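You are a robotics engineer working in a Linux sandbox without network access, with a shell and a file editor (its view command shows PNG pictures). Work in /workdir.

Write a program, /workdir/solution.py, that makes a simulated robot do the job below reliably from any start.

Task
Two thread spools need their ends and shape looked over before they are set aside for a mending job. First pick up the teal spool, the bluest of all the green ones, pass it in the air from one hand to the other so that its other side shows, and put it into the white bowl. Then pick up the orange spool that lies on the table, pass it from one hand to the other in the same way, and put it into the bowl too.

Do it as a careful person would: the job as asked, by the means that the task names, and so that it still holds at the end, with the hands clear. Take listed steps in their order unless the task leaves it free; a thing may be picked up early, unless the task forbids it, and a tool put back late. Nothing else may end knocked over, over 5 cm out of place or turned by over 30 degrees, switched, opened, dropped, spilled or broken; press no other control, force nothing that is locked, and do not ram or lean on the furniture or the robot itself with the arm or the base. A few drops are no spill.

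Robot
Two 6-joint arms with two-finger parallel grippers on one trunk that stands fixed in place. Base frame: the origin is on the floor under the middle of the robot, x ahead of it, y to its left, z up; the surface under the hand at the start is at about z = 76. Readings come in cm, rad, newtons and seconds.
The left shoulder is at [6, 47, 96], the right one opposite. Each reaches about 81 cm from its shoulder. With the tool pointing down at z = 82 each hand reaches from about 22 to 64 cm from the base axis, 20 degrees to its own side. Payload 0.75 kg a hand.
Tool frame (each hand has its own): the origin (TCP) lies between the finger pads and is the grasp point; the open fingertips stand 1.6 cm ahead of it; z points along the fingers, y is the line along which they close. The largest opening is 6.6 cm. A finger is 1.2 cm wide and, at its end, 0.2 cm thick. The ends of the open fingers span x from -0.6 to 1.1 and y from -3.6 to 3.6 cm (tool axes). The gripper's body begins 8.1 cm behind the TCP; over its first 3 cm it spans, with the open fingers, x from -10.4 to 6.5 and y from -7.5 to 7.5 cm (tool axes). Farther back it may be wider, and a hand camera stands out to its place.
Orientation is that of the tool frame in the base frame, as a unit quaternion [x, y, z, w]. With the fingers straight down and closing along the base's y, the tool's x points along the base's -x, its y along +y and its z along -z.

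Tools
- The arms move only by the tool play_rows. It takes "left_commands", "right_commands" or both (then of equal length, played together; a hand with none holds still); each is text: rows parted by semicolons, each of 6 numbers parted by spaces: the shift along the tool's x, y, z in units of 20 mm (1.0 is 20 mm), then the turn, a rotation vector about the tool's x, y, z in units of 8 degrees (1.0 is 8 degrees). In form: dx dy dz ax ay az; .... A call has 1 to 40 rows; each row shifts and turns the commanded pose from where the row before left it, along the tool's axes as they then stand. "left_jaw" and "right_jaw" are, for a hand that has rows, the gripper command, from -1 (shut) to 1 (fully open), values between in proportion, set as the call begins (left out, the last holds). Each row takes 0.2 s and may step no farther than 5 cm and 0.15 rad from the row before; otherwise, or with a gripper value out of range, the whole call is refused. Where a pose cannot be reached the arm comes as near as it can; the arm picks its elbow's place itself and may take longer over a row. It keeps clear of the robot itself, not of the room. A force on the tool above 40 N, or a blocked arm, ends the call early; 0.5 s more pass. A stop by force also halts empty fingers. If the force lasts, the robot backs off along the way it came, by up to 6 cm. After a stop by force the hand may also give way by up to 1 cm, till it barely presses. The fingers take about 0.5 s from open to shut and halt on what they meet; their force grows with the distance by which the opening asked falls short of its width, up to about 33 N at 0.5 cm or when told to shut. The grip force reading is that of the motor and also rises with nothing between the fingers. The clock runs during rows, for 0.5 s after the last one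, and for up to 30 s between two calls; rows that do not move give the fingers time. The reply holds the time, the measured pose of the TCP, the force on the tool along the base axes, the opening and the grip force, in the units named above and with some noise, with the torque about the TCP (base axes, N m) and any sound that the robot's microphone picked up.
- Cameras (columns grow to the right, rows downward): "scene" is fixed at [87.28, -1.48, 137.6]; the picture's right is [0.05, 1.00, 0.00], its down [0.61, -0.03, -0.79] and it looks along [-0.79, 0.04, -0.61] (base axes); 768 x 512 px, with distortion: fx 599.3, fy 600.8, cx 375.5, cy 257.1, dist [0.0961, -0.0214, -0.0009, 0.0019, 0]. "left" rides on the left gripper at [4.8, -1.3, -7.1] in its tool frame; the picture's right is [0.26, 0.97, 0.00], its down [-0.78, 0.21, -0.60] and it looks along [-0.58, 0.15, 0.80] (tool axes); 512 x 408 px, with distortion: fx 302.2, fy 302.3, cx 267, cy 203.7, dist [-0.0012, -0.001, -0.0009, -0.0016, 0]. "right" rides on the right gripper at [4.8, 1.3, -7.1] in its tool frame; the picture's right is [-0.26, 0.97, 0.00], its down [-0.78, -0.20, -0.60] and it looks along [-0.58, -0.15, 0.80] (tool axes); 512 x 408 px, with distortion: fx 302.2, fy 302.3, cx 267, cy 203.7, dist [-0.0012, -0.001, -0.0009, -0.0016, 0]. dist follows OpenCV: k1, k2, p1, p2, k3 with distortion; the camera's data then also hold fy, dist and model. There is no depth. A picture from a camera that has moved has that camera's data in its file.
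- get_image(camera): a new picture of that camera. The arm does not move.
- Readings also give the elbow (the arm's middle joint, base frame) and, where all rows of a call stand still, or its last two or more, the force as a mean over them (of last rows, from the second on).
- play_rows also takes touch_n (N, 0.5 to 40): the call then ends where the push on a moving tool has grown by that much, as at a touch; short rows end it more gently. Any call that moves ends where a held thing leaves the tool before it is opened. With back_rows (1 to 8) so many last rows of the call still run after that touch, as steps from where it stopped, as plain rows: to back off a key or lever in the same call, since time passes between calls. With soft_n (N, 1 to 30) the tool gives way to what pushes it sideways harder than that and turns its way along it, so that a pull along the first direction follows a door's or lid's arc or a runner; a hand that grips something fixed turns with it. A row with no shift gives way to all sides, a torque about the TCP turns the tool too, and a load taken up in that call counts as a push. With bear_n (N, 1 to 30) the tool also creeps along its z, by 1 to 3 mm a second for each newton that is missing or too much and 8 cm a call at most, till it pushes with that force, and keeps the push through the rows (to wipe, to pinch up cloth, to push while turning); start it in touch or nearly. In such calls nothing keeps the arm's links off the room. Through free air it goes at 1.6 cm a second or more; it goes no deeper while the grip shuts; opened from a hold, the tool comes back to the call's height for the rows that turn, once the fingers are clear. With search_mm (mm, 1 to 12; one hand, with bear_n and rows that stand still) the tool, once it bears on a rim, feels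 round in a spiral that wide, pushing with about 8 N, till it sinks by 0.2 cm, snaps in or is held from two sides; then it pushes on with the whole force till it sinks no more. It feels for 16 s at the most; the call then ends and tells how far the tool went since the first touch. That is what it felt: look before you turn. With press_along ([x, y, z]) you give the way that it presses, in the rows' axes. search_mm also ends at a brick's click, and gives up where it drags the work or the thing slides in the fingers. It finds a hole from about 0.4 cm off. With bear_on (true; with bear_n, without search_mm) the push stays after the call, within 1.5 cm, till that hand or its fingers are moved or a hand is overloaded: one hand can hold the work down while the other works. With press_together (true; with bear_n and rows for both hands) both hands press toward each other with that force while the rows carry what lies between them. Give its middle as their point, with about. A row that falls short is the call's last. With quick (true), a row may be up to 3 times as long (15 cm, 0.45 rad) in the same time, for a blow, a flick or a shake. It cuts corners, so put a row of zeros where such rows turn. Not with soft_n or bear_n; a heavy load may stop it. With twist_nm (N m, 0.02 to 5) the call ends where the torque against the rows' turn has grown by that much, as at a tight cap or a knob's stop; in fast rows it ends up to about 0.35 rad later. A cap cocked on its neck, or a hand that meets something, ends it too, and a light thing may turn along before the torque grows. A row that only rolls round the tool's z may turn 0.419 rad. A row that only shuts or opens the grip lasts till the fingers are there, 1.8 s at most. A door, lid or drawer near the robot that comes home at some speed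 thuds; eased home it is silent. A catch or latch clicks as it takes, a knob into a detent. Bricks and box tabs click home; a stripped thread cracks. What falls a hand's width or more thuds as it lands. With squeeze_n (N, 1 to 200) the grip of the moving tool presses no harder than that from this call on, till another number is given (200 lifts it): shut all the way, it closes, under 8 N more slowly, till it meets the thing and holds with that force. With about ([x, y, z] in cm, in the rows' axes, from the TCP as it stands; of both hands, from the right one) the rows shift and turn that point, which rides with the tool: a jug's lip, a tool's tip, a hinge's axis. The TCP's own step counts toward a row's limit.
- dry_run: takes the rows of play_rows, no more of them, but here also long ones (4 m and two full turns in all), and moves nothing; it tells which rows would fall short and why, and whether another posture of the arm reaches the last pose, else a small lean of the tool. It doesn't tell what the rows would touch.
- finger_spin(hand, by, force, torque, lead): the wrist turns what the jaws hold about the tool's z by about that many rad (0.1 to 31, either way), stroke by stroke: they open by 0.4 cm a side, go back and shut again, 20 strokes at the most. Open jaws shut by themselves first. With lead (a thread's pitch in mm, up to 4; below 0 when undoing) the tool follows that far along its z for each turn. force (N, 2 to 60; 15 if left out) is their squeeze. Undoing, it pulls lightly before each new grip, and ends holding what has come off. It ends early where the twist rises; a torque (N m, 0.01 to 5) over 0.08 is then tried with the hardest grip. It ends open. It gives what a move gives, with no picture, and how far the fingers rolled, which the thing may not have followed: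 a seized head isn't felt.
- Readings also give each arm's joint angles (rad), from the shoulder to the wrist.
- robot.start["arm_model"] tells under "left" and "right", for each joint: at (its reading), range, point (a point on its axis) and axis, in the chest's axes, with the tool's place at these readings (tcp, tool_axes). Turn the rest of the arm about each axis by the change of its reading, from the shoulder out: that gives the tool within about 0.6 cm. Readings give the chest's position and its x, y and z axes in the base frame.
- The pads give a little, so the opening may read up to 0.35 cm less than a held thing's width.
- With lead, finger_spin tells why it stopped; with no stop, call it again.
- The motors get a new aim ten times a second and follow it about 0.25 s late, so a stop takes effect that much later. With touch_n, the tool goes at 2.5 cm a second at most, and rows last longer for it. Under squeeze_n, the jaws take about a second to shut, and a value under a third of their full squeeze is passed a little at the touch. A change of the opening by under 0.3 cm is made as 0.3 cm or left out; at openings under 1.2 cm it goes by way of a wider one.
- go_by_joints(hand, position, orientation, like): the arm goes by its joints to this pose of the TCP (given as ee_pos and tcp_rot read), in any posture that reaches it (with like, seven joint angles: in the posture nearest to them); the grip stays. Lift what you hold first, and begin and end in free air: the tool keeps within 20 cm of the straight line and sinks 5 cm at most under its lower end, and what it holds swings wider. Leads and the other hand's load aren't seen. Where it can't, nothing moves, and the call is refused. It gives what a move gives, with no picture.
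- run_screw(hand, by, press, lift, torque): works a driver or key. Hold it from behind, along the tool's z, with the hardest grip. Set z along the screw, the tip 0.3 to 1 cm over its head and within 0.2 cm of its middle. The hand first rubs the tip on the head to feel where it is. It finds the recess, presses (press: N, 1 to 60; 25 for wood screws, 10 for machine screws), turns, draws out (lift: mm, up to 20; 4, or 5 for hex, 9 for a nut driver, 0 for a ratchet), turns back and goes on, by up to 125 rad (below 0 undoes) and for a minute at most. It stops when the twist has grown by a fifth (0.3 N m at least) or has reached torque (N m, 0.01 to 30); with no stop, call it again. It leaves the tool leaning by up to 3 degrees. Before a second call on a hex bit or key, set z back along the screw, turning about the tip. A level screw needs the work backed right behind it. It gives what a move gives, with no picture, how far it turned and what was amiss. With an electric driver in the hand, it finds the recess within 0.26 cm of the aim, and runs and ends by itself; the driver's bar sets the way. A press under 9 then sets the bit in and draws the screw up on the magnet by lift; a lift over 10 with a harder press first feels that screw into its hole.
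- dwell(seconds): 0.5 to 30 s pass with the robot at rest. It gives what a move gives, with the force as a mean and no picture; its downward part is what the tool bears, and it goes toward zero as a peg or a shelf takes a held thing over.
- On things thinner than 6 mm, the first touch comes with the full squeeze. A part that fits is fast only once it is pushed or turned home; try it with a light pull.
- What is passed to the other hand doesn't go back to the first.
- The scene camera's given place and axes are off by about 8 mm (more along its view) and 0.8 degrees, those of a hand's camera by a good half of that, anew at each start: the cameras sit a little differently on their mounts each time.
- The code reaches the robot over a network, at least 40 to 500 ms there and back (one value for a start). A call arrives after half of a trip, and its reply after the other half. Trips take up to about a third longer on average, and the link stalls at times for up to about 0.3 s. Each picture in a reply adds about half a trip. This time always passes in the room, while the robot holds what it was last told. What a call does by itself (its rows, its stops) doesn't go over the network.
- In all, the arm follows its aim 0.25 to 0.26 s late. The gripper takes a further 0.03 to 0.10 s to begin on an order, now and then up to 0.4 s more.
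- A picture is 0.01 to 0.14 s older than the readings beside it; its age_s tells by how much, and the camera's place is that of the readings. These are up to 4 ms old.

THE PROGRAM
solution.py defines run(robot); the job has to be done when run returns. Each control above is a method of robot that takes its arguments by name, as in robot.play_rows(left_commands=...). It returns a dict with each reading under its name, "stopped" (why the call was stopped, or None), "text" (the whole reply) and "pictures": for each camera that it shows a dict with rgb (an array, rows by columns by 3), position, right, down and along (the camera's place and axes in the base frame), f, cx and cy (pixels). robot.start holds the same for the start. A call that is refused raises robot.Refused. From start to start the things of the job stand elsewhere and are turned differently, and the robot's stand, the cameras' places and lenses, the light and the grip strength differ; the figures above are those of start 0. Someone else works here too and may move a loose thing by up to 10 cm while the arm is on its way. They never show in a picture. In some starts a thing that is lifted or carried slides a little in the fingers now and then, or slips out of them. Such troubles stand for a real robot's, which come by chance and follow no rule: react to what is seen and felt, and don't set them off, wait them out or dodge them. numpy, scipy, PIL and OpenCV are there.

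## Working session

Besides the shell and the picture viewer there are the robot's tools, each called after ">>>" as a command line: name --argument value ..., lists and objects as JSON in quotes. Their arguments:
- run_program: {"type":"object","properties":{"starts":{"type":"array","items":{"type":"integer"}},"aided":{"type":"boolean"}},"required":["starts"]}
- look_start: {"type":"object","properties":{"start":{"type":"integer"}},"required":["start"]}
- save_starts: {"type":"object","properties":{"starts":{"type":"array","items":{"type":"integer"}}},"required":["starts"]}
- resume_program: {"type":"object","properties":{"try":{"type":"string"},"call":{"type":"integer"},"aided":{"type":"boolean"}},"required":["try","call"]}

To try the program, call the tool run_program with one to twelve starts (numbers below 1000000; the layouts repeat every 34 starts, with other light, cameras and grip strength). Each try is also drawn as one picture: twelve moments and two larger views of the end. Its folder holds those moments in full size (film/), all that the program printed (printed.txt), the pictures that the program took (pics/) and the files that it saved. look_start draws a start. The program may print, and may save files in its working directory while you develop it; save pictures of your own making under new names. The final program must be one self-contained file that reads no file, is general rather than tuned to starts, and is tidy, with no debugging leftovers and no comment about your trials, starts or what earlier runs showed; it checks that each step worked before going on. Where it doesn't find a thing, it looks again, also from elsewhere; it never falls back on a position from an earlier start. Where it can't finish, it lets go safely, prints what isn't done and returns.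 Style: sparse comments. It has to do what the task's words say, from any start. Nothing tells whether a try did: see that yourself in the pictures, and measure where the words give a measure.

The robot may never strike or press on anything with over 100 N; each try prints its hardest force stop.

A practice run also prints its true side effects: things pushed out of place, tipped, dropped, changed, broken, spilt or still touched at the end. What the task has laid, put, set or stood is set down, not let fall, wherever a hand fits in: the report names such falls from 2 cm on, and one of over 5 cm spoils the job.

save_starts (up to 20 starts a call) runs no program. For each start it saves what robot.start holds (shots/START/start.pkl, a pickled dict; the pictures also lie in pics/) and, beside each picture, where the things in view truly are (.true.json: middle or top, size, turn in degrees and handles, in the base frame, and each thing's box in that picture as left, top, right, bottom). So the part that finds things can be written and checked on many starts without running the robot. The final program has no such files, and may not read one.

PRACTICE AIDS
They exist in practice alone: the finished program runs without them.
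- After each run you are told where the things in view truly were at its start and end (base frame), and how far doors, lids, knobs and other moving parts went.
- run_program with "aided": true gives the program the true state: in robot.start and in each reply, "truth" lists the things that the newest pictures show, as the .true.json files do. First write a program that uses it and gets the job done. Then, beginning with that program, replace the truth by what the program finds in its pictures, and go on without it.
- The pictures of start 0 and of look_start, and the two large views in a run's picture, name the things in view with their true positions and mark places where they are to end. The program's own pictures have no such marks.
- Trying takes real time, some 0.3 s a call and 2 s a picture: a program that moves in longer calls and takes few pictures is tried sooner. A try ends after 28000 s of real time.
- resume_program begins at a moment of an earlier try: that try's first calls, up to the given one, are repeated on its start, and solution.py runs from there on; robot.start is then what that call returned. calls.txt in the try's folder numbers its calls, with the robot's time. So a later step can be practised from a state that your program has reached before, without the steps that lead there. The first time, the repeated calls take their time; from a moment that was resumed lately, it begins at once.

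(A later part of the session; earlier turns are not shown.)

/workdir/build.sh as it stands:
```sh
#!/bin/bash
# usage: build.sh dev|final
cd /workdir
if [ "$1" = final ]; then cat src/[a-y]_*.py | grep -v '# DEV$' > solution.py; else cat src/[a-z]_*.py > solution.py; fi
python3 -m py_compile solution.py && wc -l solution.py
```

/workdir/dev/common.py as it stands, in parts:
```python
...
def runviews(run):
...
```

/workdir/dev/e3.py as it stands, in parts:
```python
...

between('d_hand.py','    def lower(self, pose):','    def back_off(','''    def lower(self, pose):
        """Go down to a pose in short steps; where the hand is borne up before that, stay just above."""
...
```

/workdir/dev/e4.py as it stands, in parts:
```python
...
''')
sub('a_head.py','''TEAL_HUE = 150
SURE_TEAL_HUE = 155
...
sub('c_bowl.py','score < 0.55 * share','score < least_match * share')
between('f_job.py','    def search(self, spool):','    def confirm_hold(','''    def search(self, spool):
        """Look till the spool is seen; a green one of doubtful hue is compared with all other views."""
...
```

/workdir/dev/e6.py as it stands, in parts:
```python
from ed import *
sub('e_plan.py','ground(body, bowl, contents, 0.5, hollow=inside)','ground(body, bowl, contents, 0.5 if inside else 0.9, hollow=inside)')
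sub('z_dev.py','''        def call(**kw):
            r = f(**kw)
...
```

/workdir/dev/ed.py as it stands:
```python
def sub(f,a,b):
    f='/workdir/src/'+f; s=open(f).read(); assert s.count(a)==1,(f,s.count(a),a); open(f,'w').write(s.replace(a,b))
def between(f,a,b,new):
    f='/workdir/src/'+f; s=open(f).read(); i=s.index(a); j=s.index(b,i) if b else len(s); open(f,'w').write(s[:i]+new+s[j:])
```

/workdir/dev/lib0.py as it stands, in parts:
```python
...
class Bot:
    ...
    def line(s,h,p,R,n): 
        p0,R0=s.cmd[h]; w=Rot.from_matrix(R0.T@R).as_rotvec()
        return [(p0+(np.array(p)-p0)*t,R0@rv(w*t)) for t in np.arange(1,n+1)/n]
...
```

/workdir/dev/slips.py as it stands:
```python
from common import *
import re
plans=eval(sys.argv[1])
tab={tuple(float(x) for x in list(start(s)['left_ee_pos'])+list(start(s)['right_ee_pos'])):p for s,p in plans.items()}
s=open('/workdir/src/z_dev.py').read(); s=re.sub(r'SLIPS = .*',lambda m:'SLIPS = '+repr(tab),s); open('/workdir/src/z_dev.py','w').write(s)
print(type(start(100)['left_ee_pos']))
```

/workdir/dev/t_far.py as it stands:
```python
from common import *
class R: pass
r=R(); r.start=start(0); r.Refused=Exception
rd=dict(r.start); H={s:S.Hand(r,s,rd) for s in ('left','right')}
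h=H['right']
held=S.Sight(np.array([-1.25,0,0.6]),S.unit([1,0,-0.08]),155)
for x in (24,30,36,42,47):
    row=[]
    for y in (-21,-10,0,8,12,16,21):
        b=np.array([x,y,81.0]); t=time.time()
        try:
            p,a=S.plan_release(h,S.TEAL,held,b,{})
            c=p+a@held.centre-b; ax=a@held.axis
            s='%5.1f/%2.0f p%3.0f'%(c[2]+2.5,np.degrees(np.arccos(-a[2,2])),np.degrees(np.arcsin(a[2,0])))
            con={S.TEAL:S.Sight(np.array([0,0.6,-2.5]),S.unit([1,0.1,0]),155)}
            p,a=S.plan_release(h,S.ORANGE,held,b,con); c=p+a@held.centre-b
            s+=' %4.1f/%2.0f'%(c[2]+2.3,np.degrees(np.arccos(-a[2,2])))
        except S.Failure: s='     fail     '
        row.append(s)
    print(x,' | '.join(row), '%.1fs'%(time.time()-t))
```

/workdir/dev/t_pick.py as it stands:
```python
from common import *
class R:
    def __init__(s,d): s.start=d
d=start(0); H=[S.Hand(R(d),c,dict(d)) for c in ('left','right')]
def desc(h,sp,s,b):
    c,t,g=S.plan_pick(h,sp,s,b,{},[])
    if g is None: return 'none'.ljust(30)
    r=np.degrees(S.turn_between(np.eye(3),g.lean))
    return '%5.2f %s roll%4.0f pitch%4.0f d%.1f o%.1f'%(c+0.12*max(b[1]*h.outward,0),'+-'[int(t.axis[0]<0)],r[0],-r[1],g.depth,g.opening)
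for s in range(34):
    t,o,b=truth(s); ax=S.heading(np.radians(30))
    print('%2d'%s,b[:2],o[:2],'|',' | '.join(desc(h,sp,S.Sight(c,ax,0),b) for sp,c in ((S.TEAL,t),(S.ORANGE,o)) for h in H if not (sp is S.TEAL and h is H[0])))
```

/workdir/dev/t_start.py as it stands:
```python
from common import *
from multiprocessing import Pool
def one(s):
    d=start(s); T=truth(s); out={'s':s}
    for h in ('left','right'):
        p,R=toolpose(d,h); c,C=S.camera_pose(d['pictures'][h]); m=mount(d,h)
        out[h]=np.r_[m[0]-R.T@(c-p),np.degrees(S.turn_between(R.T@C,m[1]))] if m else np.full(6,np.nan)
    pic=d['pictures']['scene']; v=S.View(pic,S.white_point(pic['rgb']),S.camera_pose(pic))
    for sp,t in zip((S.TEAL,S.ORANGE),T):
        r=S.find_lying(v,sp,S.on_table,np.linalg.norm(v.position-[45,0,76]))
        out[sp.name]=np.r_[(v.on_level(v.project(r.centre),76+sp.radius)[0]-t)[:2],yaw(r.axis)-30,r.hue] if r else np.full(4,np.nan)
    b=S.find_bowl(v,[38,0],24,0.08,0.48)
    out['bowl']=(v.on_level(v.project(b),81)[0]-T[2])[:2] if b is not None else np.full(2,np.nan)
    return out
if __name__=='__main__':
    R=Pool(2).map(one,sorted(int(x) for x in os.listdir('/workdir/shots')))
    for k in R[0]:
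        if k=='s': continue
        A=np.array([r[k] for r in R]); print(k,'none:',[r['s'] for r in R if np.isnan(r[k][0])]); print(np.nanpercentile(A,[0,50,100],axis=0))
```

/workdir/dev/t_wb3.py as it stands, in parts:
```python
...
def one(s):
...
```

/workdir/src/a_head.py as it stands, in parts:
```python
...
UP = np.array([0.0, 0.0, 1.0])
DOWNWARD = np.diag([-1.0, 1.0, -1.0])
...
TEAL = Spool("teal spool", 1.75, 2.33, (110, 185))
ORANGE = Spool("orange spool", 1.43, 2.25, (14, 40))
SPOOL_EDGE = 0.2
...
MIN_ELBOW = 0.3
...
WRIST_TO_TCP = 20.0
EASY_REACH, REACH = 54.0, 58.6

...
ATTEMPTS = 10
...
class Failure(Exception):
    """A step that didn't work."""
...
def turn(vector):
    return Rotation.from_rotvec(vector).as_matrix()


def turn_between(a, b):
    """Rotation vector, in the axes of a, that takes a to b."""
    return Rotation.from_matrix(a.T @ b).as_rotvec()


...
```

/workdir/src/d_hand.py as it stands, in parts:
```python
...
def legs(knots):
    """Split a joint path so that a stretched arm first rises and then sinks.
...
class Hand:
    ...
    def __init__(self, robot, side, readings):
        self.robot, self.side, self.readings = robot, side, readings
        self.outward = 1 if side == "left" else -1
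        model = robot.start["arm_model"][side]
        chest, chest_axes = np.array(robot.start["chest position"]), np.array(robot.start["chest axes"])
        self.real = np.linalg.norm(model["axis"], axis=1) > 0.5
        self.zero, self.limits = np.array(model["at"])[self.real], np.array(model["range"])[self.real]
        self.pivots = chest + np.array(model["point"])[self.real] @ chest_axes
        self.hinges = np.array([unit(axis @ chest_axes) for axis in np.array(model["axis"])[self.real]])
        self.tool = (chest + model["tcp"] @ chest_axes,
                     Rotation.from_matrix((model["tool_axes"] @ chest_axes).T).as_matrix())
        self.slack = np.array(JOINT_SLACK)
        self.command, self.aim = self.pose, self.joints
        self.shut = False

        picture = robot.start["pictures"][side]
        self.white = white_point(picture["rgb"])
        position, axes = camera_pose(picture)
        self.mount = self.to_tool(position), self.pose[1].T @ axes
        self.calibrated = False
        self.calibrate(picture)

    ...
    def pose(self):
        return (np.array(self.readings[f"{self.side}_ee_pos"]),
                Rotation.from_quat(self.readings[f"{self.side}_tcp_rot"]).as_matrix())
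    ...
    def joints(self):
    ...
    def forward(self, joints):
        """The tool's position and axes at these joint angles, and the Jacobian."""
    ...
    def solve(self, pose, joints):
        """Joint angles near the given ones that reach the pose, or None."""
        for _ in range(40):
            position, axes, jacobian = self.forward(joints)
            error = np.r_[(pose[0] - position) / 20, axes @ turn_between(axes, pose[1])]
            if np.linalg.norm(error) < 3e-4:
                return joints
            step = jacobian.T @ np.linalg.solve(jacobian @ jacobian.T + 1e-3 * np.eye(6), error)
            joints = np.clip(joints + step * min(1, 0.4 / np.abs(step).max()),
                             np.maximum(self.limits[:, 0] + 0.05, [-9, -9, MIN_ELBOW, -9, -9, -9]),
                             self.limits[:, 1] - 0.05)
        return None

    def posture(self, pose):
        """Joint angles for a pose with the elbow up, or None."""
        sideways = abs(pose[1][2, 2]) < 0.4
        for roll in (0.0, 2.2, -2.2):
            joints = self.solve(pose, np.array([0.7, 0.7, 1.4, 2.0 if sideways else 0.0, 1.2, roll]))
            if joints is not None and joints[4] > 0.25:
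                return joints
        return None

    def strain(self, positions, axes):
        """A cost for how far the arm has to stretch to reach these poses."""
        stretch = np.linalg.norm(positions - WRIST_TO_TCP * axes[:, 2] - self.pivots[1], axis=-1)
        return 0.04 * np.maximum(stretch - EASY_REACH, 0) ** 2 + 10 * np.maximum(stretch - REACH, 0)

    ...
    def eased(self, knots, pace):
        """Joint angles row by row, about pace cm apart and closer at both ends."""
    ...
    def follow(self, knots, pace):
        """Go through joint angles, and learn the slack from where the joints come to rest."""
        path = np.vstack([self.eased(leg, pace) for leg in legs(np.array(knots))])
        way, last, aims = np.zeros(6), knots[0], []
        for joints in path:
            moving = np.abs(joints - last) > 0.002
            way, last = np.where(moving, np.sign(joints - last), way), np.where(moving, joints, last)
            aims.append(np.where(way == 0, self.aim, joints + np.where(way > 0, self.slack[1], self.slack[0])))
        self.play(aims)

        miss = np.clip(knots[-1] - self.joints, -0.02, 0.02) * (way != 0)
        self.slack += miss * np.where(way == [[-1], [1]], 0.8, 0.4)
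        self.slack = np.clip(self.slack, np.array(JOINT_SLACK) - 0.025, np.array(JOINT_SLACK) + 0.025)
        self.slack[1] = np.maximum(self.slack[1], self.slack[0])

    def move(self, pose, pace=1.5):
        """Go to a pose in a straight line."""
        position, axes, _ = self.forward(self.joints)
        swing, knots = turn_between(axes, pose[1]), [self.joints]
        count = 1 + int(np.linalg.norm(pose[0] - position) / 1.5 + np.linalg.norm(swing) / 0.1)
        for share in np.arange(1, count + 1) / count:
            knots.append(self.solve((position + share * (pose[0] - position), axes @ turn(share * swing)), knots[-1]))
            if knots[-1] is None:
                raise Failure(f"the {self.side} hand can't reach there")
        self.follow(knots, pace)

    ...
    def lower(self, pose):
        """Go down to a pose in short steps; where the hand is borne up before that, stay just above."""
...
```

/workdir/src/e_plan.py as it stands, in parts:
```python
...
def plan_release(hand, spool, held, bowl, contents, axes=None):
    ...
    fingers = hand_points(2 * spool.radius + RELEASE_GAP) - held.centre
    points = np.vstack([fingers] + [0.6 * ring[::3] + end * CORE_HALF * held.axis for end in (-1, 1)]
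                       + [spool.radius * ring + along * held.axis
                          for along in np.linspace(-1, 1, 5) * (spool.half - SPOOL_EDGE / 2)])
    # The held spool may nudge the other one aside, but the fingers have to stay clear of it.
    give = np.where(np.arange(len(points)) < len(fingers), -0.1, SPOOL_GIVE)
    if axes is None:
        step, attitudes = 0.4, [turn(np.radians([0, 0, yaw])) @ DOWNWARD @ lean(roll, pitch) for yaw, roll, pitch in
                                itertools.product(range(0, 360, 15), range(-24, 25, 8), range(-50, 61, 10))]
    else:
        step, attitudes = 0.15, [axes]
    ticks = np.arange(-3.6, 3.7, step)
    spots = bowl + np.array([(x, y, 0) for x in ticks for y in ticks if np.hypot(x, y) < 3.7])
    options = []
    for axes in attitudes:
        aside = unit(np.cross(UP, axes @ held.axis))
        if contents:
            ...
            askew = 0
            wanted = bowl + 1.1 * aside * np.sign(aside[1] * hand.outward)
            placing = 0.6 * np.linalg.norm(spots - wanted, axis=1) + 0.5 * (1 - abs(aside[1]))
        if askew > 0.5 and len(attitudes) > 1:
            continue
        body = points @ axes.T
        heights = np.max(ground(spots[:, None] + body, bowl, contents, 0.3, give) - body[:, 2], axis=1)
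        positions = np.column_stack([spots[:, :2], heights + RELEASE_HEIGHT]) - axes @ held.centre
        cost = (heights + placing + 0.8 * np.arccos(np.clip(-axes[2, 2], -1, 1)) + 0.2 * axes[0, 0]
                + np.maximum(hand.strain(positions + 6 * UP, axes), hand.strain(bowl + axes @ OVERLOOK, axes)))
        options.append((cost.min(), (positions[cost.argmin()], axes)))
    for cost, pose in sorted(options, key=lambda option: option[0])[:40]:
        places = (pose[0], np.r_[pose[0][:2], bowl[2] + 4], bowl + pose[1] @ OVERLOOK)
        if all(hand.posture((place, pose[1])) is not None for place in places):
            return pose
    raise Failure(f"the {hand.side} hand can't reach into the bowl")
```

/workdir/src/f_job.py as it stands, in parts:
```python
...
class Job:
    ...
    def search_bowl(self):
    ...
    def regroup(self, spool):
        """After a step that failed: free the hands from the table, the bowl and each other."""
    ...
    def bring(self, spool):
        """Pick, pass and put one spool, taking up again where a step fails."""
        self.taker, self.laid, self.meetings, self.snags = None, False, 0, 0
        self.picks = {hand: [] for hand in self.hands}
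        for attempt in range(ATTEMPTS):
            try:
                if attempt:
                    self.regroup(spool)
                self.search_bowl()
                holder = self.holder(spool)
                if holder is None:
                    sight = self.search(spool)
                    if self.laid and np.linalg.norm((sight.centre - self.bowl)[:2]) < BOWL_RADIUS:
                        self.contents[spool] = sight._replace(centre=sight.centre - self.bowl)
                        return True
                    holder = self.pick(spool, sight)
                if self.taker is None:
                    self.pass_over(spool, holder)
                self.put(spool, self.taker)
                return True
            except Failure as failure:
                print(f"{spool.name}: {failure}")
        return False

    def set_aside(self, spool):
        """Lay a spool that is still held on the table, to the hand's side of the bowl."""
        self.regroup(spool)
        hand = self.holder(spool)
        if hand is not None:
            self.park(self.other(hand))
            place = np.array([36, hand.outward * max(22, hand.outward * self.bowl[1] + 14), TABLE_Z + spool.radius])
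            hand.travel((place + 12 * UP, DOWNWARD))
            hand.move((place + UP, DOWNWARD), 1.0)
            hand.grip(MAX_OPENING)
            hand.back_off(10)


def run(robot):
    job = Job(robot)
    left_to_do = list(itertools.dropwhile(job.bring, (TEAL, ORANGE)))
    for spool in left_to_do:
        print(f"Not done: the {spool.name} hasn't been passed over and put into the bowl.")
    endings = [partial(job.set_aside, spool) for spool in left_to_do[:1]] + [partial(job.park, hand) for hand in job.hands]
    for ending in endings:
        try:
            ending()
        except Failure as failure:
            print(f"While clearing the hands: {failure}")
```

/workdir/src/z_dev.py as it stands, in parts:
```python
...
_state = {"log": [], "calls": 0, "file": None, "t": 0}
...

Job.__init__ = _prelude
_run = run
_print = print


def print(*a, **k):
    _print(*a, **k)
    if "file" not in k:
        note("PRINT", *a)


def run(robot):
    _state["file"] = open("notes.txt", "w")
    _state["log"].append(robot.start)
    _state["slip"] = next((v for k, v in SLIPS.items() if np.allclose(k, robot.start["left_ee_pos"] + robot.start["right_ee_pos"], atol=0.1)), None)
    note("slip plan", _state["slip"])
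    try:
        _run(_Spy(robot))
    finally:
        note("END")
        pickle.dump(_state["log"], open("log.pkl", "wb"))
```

View /workdir/dev/m.png

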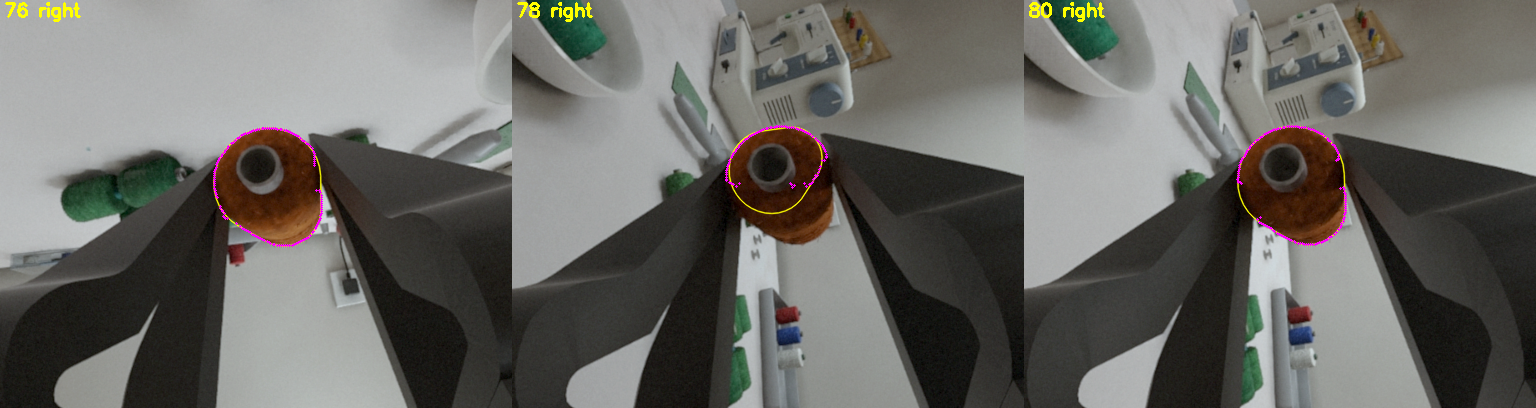

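```bash
cd /workdir/dev; python3 - <<'EOF'
from common import *
for i,c,v,tp,last,r in runviews('019_start135'):
    if i in (78,):
        for y in range(135,245,10): print(y,' '.join('%3.0f/%.1f/%2.0f'%(v.hue[y,x],v.saturation[y,x],v.value[y,x]) for x in range(225,320,12)))
        m=(v.saturation>0.5)&(v.saturation*v.value>8); m[:260]=0
        h=(v.hue[m]+180)%360-180; print(np.percentile(h[np.abs(h)<40],[5,50,95]))
EOF
```

```text
135  42/0.1/72  30/0.2/97  19/0.9/64  17/0.9/54  17/1.0/45  18/1.0/49  20/0.6/76  32/0.2/51
145  28/0.2/76  18/1.0/53  18/0.6/49  18/0.3/47  15/0.9/30  16/0.9/40  16/0.9/40  20/0.6/68
155  18/0.9/55  17/0.8/43  23/0.4/11  33/0.3/11  33/0.2/30  12/0.9/23  16/1.0/35  18/0.9/43
165  17/0.9/52  19/0.3/48  24/0.3/11  46/0.2/ 6  35/0.4/12  13/0.9/28  13/0.9/28  11/0.9/23
175  16/0.9/40  13/0.6/28  33/0.4/11  33/0.3/ 8  27/0.2/48  15/0.9/28  16/1.0/32  11/0.9/15
185  14/0.9/37  13/0.9/29  17/0.3/38  18/0.3/33  15/0.6/20  11/1.0/23  14/1.0/27   9/0.9/17
195  12/1.0/21  13/0.9/23  11/1.0/21  13/1.0/21  14/1.0/24  14/0.9/33  16/1.0/32  16/0.9/39
205   8/1.0/11  14/1.0/22  13/0.9/30  15/1.0/28  15/1.0/33  14/1.0/27  16/0.9/31  13/0.9/23
215  17/0.8/13  14/0.9/26  16/0.9/31  15/1.0/32  15/0.9/36  15/0.9/30  13/1.0/24  20/0.9/51
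225  21/0.5/11  73/0.2/51  17/0.9/27  15/1.0/31  13/1.0/26  17/0.9/37  20/0.9/58  19/0.9/75
235  30/0.3/24 204/0.0/174 194/0.0/142  18/0.7/54  20/0.9/63  19/0.9/59  19/0.9/63  23/0.2/107
[-1.66 -0.1   1.71]
```

```bash
cd /workdir/dev; python3 - <<'EOF'
from ed import *
sub('a_head.py','1.43, 2.25, (14, 40))','1.43, 2.25, (10, 40))')
sub('a_head.py','EASY_REACH, REACH = 54.0, 58.6','EASY_REACH, REACH, FULL_REACH = 54.0, 58.6, 60.0')
sub('d_hand.py','''        self.zero, self.limits = np.array(model["at"])[self.real], np.array(model["range"])[self.real]
''','''        self.zero = np.array(model["at"])[self.real]
        self.limits = (np.array(model["range"])[self.real] + [0.05, -0.05]).T
        self.limits[0, 2] = MIN_ELBOW
''')
sub('d_hand.py','''        """Joint angles near the given ones that reach the pose, or None."""
''','''        """Joint angles near the given ones that reach the pose, or None; the last one may pass its limits."""
''')
sub('d_hand.py','''            joints = np.clip(joints + step * min(1, 0.4 / np.abs(step).max()),
                             np.maximum(self.limits[:, 0] + 0.05, [-9, -9, MIN_ELBOW, -9, -9, -9]),
                             self.limits[:, 1] - 0.05)
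''','''            joints = joints + step * min(1, 0.4 / np.abs(step).max())
            joints[:5] = np.clip(joints, *self.limits)[:5]
''')
sub('d_hand.py','''            if joints is not None and joints[4] > 0.25:
                return joints
''','''            if joints is not None and joints[4] > 0.25 and np.all(np.clip(joints, *self.limits) == joints):
                return joints
''')
sub('d_hand.py','''    def strain(self, positions, axes):
        """A cost for how far the arm has to stretch to reach these poses."""
        stretch = np.linalg.norm(positions - WRIST_TO_TCP * axes[:, 2] - self.pivots[1], axis=-1)
''','''    def span(self, positions, axes):
        """The way from the shoulder to the wrist."""
        return positions - WRIST_TO_TCP * axes[:, 2] - self.pivots[1]

    def strain(self, positions, axes):
        """A cost for how far the arm has to stretch to reach these poses."""
        stretch = np.linalg.norm(self.span(positions, axes), axis=-1)
''')
sub('d_hand.py','''        path = np.vstack([self.eased(leg, pace) for leg in legs(np.array(knots))])
''','''        knots = np.clip(knots, *self.limits)
        path = np.vstack([self.eased(leg, pace) for leg in legs(knots)])
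''')
sub('d_hand.py','''        """Go to a pose in a straight line."""
        position, axes, _ = self.forward(self.joints)
        swing, knots = turn_between(axes, pose[1]), [self.joints]
        count = 1 + int(np.linalg.norm(pose[0] - position) / 1.5 + np.linalg.norm(swing) / 0.1)
        for share in np.arange(1, count + 1) / count:
            knots.append(self.solve((position + share * (pose[0] - position), axes @ turn(share * swing)), knots[-1]))
''','''        """Go to a pose, or as near as the arm's length allows, in a straight line."""
        position, axes, _ = self.forward(self.joints)
        span = self.span(*pose)
        shift = pose[0] - position - span * max(1 - FULL_REACH / np.linalg.norm(span), 0)
        swing, knots = turn_between(axes, pose[1]), [self.joints]
        count = 1 + int(np.linalg.norm(shift) / 1.5 + np.linalg.norm(swing) / 0.1)
        for share in np.arange(1, count + 1) / count:
            knots.append(self.solve((position + share * shift, axes @ turn(share * swing)), knots[-1]))
''')
sub('e_plan.py','range(-50, 61, 10))]','range(-40, 51, 10))]')
sub('e_plan.py','''        cost = (heights + placing + 0.8 * np.arccos(np.clip(-axes[2, 2], -1, 1)) + 0.2 * axes[0, 0]
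''','''        steepness = max(abs(axes[2] @ held.axis) - 0.65, 0)
        cost = (heights + placing + 12 * steepness + 0.8 * np.arccos(np.clip(-axes[2, 2], -1, 1)) + 0.2 * axes[0, 0]
''')
sub('e_plan.py','''        if all(hand.posture((place, pose[1])) is not None for place in places):''','''        if len(attitudes) == 1 or all(hand.posture((place, pose[1])) is not None for place in places):''')
EOF
python3 t_far.py; python3 t_pick.py > pick_after2.txt; diff pick_after.txt pick_after2.txt; python3 t_start.py 2>&1 | tail -8
```

```text
24   0.5/ 8 p  0  1.6/30 |   0.5/ 8 p  0  1.6/30 |   0.9/13 p 10  1.8/25 |   1.0/19 p 10  1.8/25 |   1.0/19 p 10  1.9/26 |   2.2/26 p 10  1.9/24 |   3.2/38 p 30  3.5/31 3.4s
30   0.4/ 0 p  0  1.8/25 |   0.4/ 0 p  0  1.8/25 |   0.4/ 0 p  0  1.8/25 |   0.4/13 p-10  1.8/31 |   0.7/19 p 10  1.9/24 |   1.3/34 p 30  2.3/26 |   2.3/46 p 40  3.5/38 3.6s
36   0.4/ 0 p  0  1.8/25 |   0.4/ 0 p  0  1.8/25 |   0.4/ 0 p  0  1.9/19 |   0.7/21 p-20  1.9/24 |   1.2/31 p 30  1.5/34 |   1.4/41 p 40  1.9/38 |   2.5/46 p 40  2.2/46 3.1s
42   0.4/ 0 p  0  1.8/25 |   0.4/ 0 p  0  1.8/25 |   0.5/13 p-10  1.9/26 |   1.1/31 p 30  1.5/34 |   1.2/41 p 40  1.5/34 |   2.3/46 p 40  2.0/46 |   4.4/50 p-50  4.7/54 3.2s
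47   0.4/ 0 p  0  1.8/25 |   0.4/ 0 p  0  1.9/19 |   0.4/13 p-10  1.5/34 |   1.3/34 p 30  1.5/34 |   1.5/43 p 40  1.9/38 |   3.7/50 p-50  4.4/46 |   5.0/52 p-50  4.9/52 3.1s
orange spool none: []
[[-3.05 -2.23 -6.72 22.86]
 [-0.2   0.03  0.39 25.34]
 [ 1.95  3.77  8.33 26.85]]
bowl none: []
[[-3.5  -2.99]
 [ 0.13  0.  ]
 [ 2.51  4.3 ]]
```

```bash
cd /workdir/dev; python3 - <<'EOF'
from ed import *
sub('e_plan.py','range(-40, 51, 10))]','range(-50, 51, 10))]')
sub('f_job.py','''        self.picks = {hand: [] for hand in self.hands}
        for attempt in range(ATTEMPTS):
            try:
                if attempt:
                    self.regroup(spool)
                self.search_bowl()
                holder = self.holder(spool)
''','''        self.picks = {hand: [] for hand in self.hands}
        holders = []
        for attempt in range(ATTEMPTS):
            try:
                if attempt:
                    self.regroup(spool)
                self.search_bowl()
                holders.append(self.holder(spool))
                if holders[-3:] == holders[-1:] * 3:
                    # This hold leads nowhere, so take a new one.
                    self.set_aside(spool)
                    holders.append(None)
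                holder = holders[-1]
''')
sub('f_job.py','''        self.regroup(spool)
        hand = self.holder(spool)
        if hand is not None:''','''        hand = self.holder(spool)
        if hand is not None:''')
sub('f_job.py','''            hand.move((place + UP, DOWNWARD), 1.0)
''','''            hand.lower((place + UP, DOWNWARD))
''')
between('f_job.py','def run(robot):','        try:\n            ending()','''def run(robot):
    job = Job(robot)
    left_to_do = list(itertools.dropwhile(job.bring, (TEAL, ORANGE)))
    for spool in left_to_do:
        print(f"Not done: the {spool.name} hasn't been passed over and put into the bowl.")
    endings = [partial(step, spool) for spool in left_to_do[:1] for step in (job.regroup, job.set_aside)]
    for ending in endings + [partial(job.park, hand) for hand in job.hands]:
''')
sub('z_dev.py','''Job.__init__ = _prelude
''','''Job.__init__ = _prelude


def _failing(name):
    real = getattr(Job, name)

    def step(self, spool, hand):
        plan = _state.get("slip")
        if plan and plan[0] == "fail_" + name and spool.name[0] == plan[1]:
            _state["n"] = _state.get("n", 0) + 1
            if _state["n"] <= plan[2]:
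                raise Failure("emulated")
        return real(self, spool, hand)
    setattr(Job, name, step)


_failing("pass_over")
_failing("put")
''')
EOF
cat ed.py; tail -22 ../src/f_job.py; python3 t_far.py
```

```text
def sub(f,a,b):
    f='/workdir/src/'+f; s=open(f).read(); assert s.count(a)==1,(f,s.count(a),a); open(f,'w').write(s.replace(a,b))
def between(f,a,b,new):
    f='/workdir/src/'+f; s=open(f).read(); i=s.index(a); j=s.index(b,i) if b else len(s); open(f,'w').write(s[:i]+new+s[j:])
        """Lay a spool that is still held on the table, to the hand's side of the bowl."""
        hand = self.holder(spool)
        if hand is not None:
            self.park(self.other(hand))
            place = np.array([36, hand.outward * max(22, hand.outward * self.bowl[1] + 14), TABLE_Z + spool.radius])
            hand.travel((place + 12 * UP, DOWNWARD))
            hand.lower((place + UP, DOWNWARD))
            hand.grip(MAX_OPENING)
            hand.back_off(10)


def run(robot):
    job = Job(robot)
    left_to_do = list(itertools.dropwhile(job.bring, (TEAL, ORANGE)))
    for spool in left_to_do:
        print(f"Not done: the {spool.name} hasn't been passed over and put into the bowl.")
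    endings = [partial(step, spool) for spool in left_to_do[:1] for step in (job.regroup, job.set_aside)]
    for ending in endings + [partial(job.park, hand) for hand in job.hands]:
        try:
            ending()
        except Failure as failure:
            print(f"While clearing the hands: {failure}")
24   0.5/ 8 p  0  1.6/30 |   0.5/ 8 p  0  1.6/30 |   0.9/13 p 10  1.8/25 |   1.0/19 p 10  1.8/25 |   1.0/19 p 10  1.9/26 |   2.2/26 p 10  1.9/24 |   3.2/38 p 30  3.5/31 3.5s
30   0.4/ 0 p  0  1.8/25 |   0.4/ 0 p  0  1.8/25 |   0.4/ 0 p  0  1.8/25 |   0.4/13 p-10  1.8/31 |   0.7/19 p 10  1.9/24 |   1.3/34 p 30  2.3/26 |   2.3/46 p 40  3.5/38 3.5s
36   0.4/ 0 p  0  1.8/25 |   0.4/ 0 p  0  1.8/25 |   0.4/ 0 p  0  1.9/19 |   0.7/21 p-20  1.9/24 |   1.2/31 p 30  1.5/34 |   1.4/41 p 40  1.9/38 |   1.3/50 p 50  2.2/46 3.6s
42   0.4/ 0 p  0  1.8/25 |   0.4/ 0 p  0  1.8/25 |   0.5/13 p-10  1.9/26 |   1.1/31 p 30  1.5/34 |   1.2/41 p 40  1.5/34 |   2.3/46 p 40  2.0/46 |   4.4/50 p-50  4.7/54 3.5s
47   0.4/ 0 p  0  1.8/25 |   0.4/ 0 p  0  1.9/19 |   0.4/13 p-10  1.5/34 |   1.3/34 p 30  1.5/34 |   1.5/43 p 40  1.9/38 |   2.4/54 p 50  2.3/54 |   5.0/52 p-50  4.9/52 3.6s
```

```bash
cd /workdir/dev; python3 slips.py "{123:('fail_pass_over','t',3),124:('fail_put','o',3),126:('fail_put','t',99),118:('bowl',38,-13.5),122:('bowl',41.5,-7),130:('bowl',41,-5.5)}"; cd ..; ./build.sh dev
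```

```text
<class 'list'>
1266 solution.py
```

>>> run_program --starts '[118,122,123,124,126,130]' --aided true

```text
start 118: the program ran to its end; ended at 226 s after 110 calls; force stops 0; side effects: damping bowl was pushed out of place; picture: runs/020_start118/film.png
truly, at the start (base frame, cm): thread spool middle [49.6, -13.4, 77.8], turned -60.0 degrees; damping bowl middle [33.8, -4.4, 78.6], turned 11.0 degrees; thread spool middle [49.5, 0.5, 77.4], turned -60.0 degrees; button middle [59.7, -26.2, 76.6], turned -90.0 degrees; button middle [60.8, -28.9, 76.6], turned -40.0 degrees; button middle [59.9, -33.7, 76.6], turned 10.0 degrees; button tray middle [62.0, -30.0, 76.9], turned -87.0 degrees; button middle [63.9, -26.6, 76.6], turned 60.0 degrees; button middle [62.4, -31.2, 76.6], turned 110.0 degrees; moss green thread spool middle [61.8, 12.8, 77.5], turned 34.0 degrees; button middle [64.2, -33.8, 76.6], turned 160.0 degrees; taped bottle green thread spool middle [65.9, -3.4, 77.7], turned 34.0 degrees; leaf green thread spool middle [69.0, -8.1, 77.7], turned 33.0 degrees; tailors chalk middle [60.2, -41.9, 76.3], turned -70.0 degrees; forest green thread spool middle [64.6, 14.5, 77.5], turned 33.0 degrees; forest green thread spool middle [65.1, 4.4, 77.5], turned 33.0 degrees
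truly, at the end (base frame, cm): thread spool middle [39.2, -14.9, 78.8], turned 72.0 degrees; damping bowl middle [38.4, -14.3, 78.6], turned 7.0 degrees; thread spool middle [38.0, -11.7, 80.4], turned -2.0 degrees; button middle [59.9, -33.7, 76.6], turned 10.0 degrees; tailors chalk middle [60.2, -41.9, 76.3], turned -70.0 degrees; button middle [59.7, -26.2, 76.6], turned -90.0 degrees; button middle [60.8, -28.9, 76.6], turned -40.0 degrees; button tray middle [62.0, -30.0, 76.9], turned -87.0 degrees; button middle [62.4, -31.2, 76.6], turned 110.0 degrees; button middle [64.2, -33.8, 76.6], turned 160.0 degrees; button middle [63.9, -26.6, 76.6], turned 60.0 degrees
truly, parts that move: stitch pattern dial turns from -60 (shut) to 60 (open) degrees: -60 at the start, -60 to -60 on the way, -60 at the end; lint roller drum turns from 0 (shut) to 360 (open) degrees: 0 at the start, 0 to 0 on the way, 0 at the end; stitch length dial turns from -60 (shut) to 60 (open) degrees: -20 at the start, -20 to -20 on the way, -20 at the end; power switch slides from 0 (shut) to 22 (open) mm: 0 at the start, 0 to 0 on the way, 0 at the end

start 122: the program ran to its end; ended at 279 s after 116 calls; force stops 0; side effects: damping bowl was pushed out of place; picture: runs/020_start122/film.png
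truly, at the start (base frame, cm): thread spool middle [49.6, -13.4, 77.8], turned -60.0 degrees; damping bowl middle [34.3, -0.5, 78.6], turned -137.0 degrees; thread spool middle [49.5, 0.5, 77.4], turned -60.0 degrees; button middle [59.7, -26.2, 76.6], turned -90.0 degrees; button middle [60.8, -28.9, 76.6], turned -40.0 degrees; button middle [59.9, -33.7, 76.6], turned 10.0 degrees; button tray middle [62.0, -30.0, 76.9], turned -87.0 degrees; button middle [62.4, -31.2, 76.6], turned 110.0 degrees; button middle [63.9, -26.6, 76.6], turned 60.0 degrees; moss green thread spool middle [61.8, 12.8, 77.5], turned 34.0 degrees; button middle [64.2, -33.8, 76.6], turned 160.0 degrees; forest green thread spool middle [64.6, 14.5, 77.5], turned 33.0 degrees; tailors chalk middle [60.2, -41.9, 76.3], turned -70.0 degrees; lint roller middle [66.9, 24.6, 78.5], turned 1.0 degrees; forest green thread spool middle [65.1, 4.4, 77.5], turned 33.0 degrees; taped bottle green thread spool middle [65.9, -3.4, 77.7], turned 34.0 degrees
truly, at the end (base frame, cm): thread spool middle [41.5, -8.8, 78.7], turned 66.0 degrees; damping bowl middle [41.6, -7.6, 78.6], turned -127.0 degrees; thread spool middle [43.3, -6.1, 78.6], turned 63.0 degrees; button middle [59.9, -33.7, 76.6], turned 10.0 degrees; tailors chalk middle [60.2, -41.9, 76.3], turned -70.0 degrees; button middle [59.7, -26.2, 76.6], turned -90.0 degrees; button middle [60.8, -28.9, 76.6], turned -40.0 degrees; button tray middle [62.0, -30.0, 76.9], turned -87.0 degrees; button middle [62.4, -31.2, 76.6], turned 110.0 degrees; button middle [64.2, -33.8, 76.6], turned 160.0 degrees; button middle [63.9, -26.6, 76.6], turned 60.0 degrees
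truly, parts that move: lint roller drum turns from 0 (shut) to 360 (open) degrees: 0 at the start, 0 to 0 on the way, 0 at the end; handwheel turns from 0 (shut) to 360 (open) degrees: -0 at the start, -0 to -0 on the way, -0 at the end; stitch length dial turns from -60 (shut) to 60 (open) degrees: -20 at the start, -20 to -20 on the way, -20 at the end; stitch pattern dial turns from -60 (shut) to 60 (open) degrees: -60 at the start, -60 to -60 on the way, -60 at the end; power switch slides from 0 (shut) to 22 (open) mm: 0 at the start, 0 to 0 on the way, 0 at the end
teal spool: the right hand can't reach there

start 123: the program ran to its end; ended at 232 s after 128 calls; force stops 0; side effects: none; picture: runs/020_start123/film.png
truly, at the start (base frame, cm): thread spool middle [44.6, -13.4, 77.8], turned -60.0 degrees; damping bowl middle [31.7, 1.2, 78.6], turned -159.0 degrees; thread spool middle [44.5, 0.5, 77.4], turned -60.0 degrees; button middle [54.7, -26.2, 76.6], turned -90.0 degrees; button middle [55.8, -28.9, 76.6], turned -40.0 degrees; moss green thread spool middle [56.8, 12.8, 77.5], turned 34.0 degrees; button tray middle [57.0, -30.0, 76.9], turned -87.0 degrees; button middle [54.9, -33.7, 76.6], turned 10.0 degrees; button middle [58.9, -26.6, 76.6], turned 60.0 degrees; button middle [57.4, -31.2, 76.6], turned 110.0 degrees; forest green thread spool middle [59.6, 14.5, 77.5], turned 33.0 degrees; forest green thread spool middle [60.1, 4.4, 77.5], turned 33.0 degrees; button middle [59.2, -33.8, 76.6], turned 160.0 degrees; forest green thread spool middle [62.8, 5.8, 77.5], turned 33.0 degrees; taped bottle green thread spool middle [60.9, -3.4, 77.7], turned 34.0 degrees; leaf green thread spool middle [64.0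, -8.1, 77.7], turned 33.0 degrees
truly, at the end (base frame, cm): thread spool middle [31.5, 1.8, 78.5], turned 98.0 degrees; damping bowl middle [31.7, 0.9, 78.6], turned -157.0 degrees; thread spool middle [31.6, -1.5, 78.8], turned -79.0 degrees; button middle [54.9, -33.7, 76.6], turned 10.0 degrees; tailors chalk middle [55.2, -41.9, 76.3], turned -70.0 degrees; button middle [54.7, -26.2, 76.6], turned -90.0 degrees; button middle [55.8, -28.9, 76.6], turned -40.0 degrees; button tray middle [57.0, -30.0, 76.9], turned -87.0 degrees; button middle [57.4, -31.2, 76.6], turned 110.0 degrees; button middle [59.2, -33.8, 76.6], turned 160.0 degrees; lint roller middle [61.9, 24.6, 78.5], turned 1.0 degrees; button middle [58.9, -26.6, 76.6], turned 60.0 degrees; tape dispenser middle [67.0, -43.0, 78.7], turned -8.0 degrees; sticky tape roll middle [69.2, -43.3, 80.5], turned -8.0 degrees; sponge middle [66.5, -52.0, 77.6]; snap fastener middle [69.1, -29.3, 76.6], turned -90.0 degrees
truly, parts that move: stitch pattern dial turns from -60 (shut) to 60 (open) degrees: -60 at the start, -60 to -60 on the way, -60 at the end; lint roller drum turns from 0 (shut) to 360 (open) degrees: 0 at the start, 0 to 0 on the way, 0 at the end; power switch slides from 0 (shut) to 22 (open) mm: 0 at the start, 0 to 0 on the way, 0 at the end; stitch length dial turns from -60 (shut) to 60 (open) degrees: -20 at the start, -20 to -20 on the way, -20 at the end; bobbin winder lever slides from 0 (shut) to 20 (open) mm: 0 at the start, 0 to 0 on the way, 0 at the end; speed slider slides from 0 (shut) to 40 (open) mm: 0 at the start, 0 to 0 on the way, 0 at the end
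teal spool: it isn't where it was
teal spool: emulated
teal spool: emulated
teal spool: emulated

start 124: the program ran to its end; ended at 233 s after 126 calls; force stops 0; side effects: none; picture: runs/020_start124/film.png
truly, at the start (base frame, cm): thread spool middle [44.6, -8.4, 77.8], turned -60.0 degrees; damping bowl middle [32.5, 3.0, 78.6], turned -10.0 degrees; thread spool middle [44.5, 5.5, 77.4], turned -60.0 degrees; button middle [54.7, -21.2, 76.6], turned -90.0 degrees; button middle [55.8, -23.9, 76.6], turned -40.0 degrees; button tray middle [57.0, -25.0, 76.9], turned -87.0 degrees; button middle [58.9, -21.6, 76.6], turned 60.0 degrees; button middle [54.9, -28.7, 76.6], turned 10.0 degrees; button middle [57.4, -26.2, 76.6], turned 110.0 degrees; taped bottle green thread spool middle [60.9, 1.6, 77.7], turned 34.0 degrees; leaf green thread spool middle [64.0, -3.1, 77.7], turned 33.0 degrees; button middle [59.2, -28.8, 76.6], turned 160.0 degrees; taped bottle green thread spool middle [63.6, 3.6, 77.7], turned 34.0 degrees; forest green thread spool middle [60.1, 9.4, 77.5], turned 33.0 degrees; tailors chalk middle [55.2, -36.9, 76.3], turned -70.0 degrees; moss green thread spool middle [56.8, 17.8, 77.5], turned 34.0 degrees
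truly, at the end (base frame, cm): thread spool middle [31.9, 4.1, 78.5], turned -73.0 degrees; damping bowl middle [32.2, 3.1, 78.6], turned -10.0 degrees; thread spool middle [32.3, 1.0, 79.3], turned -112.0 degrees; tailors chalk middle [55.2, -36.9, 76.3], turned -70.0 degrees; button middle [54.9, -28.7, 76.6], turned 10.0 degrees; felt patch middle [57.0, 38.5, 76.1], turned -85.0 degrees; button middle [55.8, -23.9, 76.6], turned -40.0 degrees; button middle [54.7, -21.2, 76.6], turned -90.0 degrees; button middle [57.4, -26.2, 76.6], turned 110.0 degrees; lint roller middle [61.9, 29.6, 78.5], turned 1.0 degrees; button tray middle [57.0, -25.0, 76.9], turned -87.0 degrees; button middle [59.2, -28.8, 76.6], turned 160.0 degrees; button middle [58.9, -21.6, 76.6], turned 60.0 degrees; tape dispenser middle [67.0, -38.0, 78.7], turned -8.0 degrees; sticky tape roll middle [69.2, -38.3, 80.5], turned -8.0 degrees; sponge middle [66.5, -47.0, 77.6]
truly, parts that move: handwheel turns from 0 (shut) to 360 (open) degrees: -0 at the start, -0 to -0 on the way, -0 at the end; lint roller drum turns from 0 (shut) to 360 (open) degrees: 0 at the start, 0 to 0 on the way, 0 at the end; press ram slides from 0 (shut) to 39 (open) mm: -0 at the start, -0 to -0 on the way, -0 at the end
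teal spool: it isn't where it was
orange spool: emulated
orange spool: emulated
orange spool: emulated

start 126: the program ran to its end; ended at 153 s after 91 calls; force stops 0; side effects: none; picture: runs/020_start126/film.png
truly, at the start (base frame, cm): thread spool middle [49.6, -8.4, 77.8], turned -60.0 degrees; damping bowl middle [36.6, 5.5, 78.6], turned 19.0 degrees; thread spool middle [49.5, 5.5, 77.4], turned -60.0 degrees; button middle [59.7, -21.2, 76.6], turned -90.0 degrees; button middle [60.8, -23.9, 76.6], turned -40.0 degrees; button middle [59.9, -28.7, 76.6], turned 10.0 degrees; button tray middle [62.0, -25.0, 76.9], turned -87.0 degrees; button middle [63.9, -21.6, 76.6], turned 60.0 degrees; button middle [62.4, -26.2, 76.6], turned 110.0 degrees; moss green thread spool middle [61.8, 17.8, 77.5], turned 34.0 degrees; button middle [64.2, -28.8, 76.6], turned 160.0 degrees; taped bottle green thread spool middle [65.9, 1.6, 77.7], turned 34.0 degrees; tailors chalk middle [60.2, -36.9, 76.3], turned -70.0 degrees; leaf green thread spool middle [69.0, -3.1, 77.7], turned 33.0 degrees; forest green thread spool middle [64.6, 19.5, 77.5], turned 33.0 degrees; forest green thread spool middle [65.1, 9.4, 77.5], turned 33.0 degrees
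truly, at the end (base frame, cm): thread spool middle [37.1, -21.8, 77.8], turned 92.0 degrees; damping bowl middle [36.6, 5.5, 78.6], turned 19.0 degrees; thread spool middle [49.5, 5.5, 77.4], turned -60.0 degrees; tailors chalk middle [60.2, -36.9, 76.3], turned -70.0 degrees; button middle [59.9, -28.7, 76.6], turned 10.0 degrees; button middle [60.8, -23.9, 76.6], turned -40.0 degrees; button middle [59.7, -21.2, 76.6], turned -90.0 degrees; button middle [62.4, -26.2, 76.6], turned 110.0 degrees; button tray middle [62.0, -25.0, 76.9], turned -87.0 degrees; lint roller middle [66.9, 29.6, 78.5], turned 1.0 degrees; button middle [64.2, -28.8, 76.6], turned 160.0 degrees; moss green thread spool middle [61.8, 17.8, 77.5], turned 34.0 degrees; button middle [63.9, -21.6, 76.6], turned 60.0 degrees; forest green thread spool middle [64.6, 19.5, 77.5], turned 33.0 degrees
teal spool: it isn't where it was
teal spool: emulated
teal spool: emulated
teal spool: emulated
teal spool: emulated
teal spool: emulated
teal spool: emulated
teal spool: emulated
teal spool: emulated
teal spool: emulated
Not done: the teal spool hasn't been passed over and put into the bowl.
Not done: the orange spool hasn't been passed over and put into the bowl.

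start 130: the program ran to its end; ended at 242 s after 108 calls; force stops 0; side effects: damping bowl was pushed out of place; picture: runs/020_start130/film.png
truly, at the start (base frame, cm): thread spool middle [49.6, -13.4, 77.8], turned -60.0 degrees; damping bowl middle [33.2, 2.5, 78.6], turned 86.0 degrees; thread spool middle [49.5, 0.5, 77.4], turned -60.0 degrees; button middle [59.7, -26.2, 76.6], turned -90.0 degrees; button middle [60.8, -28.9, 76.6], turned -40.0 degrees; moss green thread spool middle [61.8, 12.8, 77.5], turned 34.0 degrees; button middle [59.9, -33.7, 76.6], turned 10.0 degrees; button tray middle [62.0, -30.0, 76.9], turned -87.0 degrees; button middle [62.4, -31.2, 76.6], turned 110.0 degrees; button middle [63.9, -26.6, 76.6], turned 60.0 degrees; forest green thread spool middle [64.6, 14.5, 77.5], turned 33.0 degrees; lint roller middle [66.9, 24.6, 78.5], turned 1.0 degrees; button middle [64.2, -33.8, 76.6], turned 160.0 degrees; forest green thread spool middle [65.1, 4.4, 77.5], turned 33.0 degrees; tailors chalk middle [60.2, -41.9, 76.3], turned -70.0 degrees; forest green thread spool middle [67.8, 5.8, 77.5], turned 33.0 degrees
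truly, at the end (base frame, cm): thread spool middle [41.6, -6.7, 78.5], turned -134.0 degrees; damping bowl middle [41.0, -6.5, 78.6], turned 104.0 degrees; thread spool middle [38.7, -8.2, 79.2], turned -138.0 degrees; button middle [59.9, -33.7, 76.6], turned 10.0 degrees; tailors chalk middle [60.2, -41.9, 76.3], turned -70.0 degrees; button middle [59.7, -26.2, 76.6], turned -90.0 degrees; button middle [60.8, -28.9, 76.6], turned -40.0 degrees; button tray middle [62.0, -30.0, 76.9], turned -87.0 degrees; button middle [62.4, -31.2, 76.6], turned 110.0 degrees; button middle [64.2, -33.8, 76.6], turned 160.0 degrees; button middle [63.9, -26.6, 76.6], turned 60.0 degrees
truly, parts that move: lint roller drum turns from 0 (shut) to 360 (open) degrees: 0 at the start, 0 to 0 on the way, 0 at the end; snap press lever turns from 0 (shut) to 32 (open) degrees: -0 at the start, -0 to -0 on the way, -0 at the end
```

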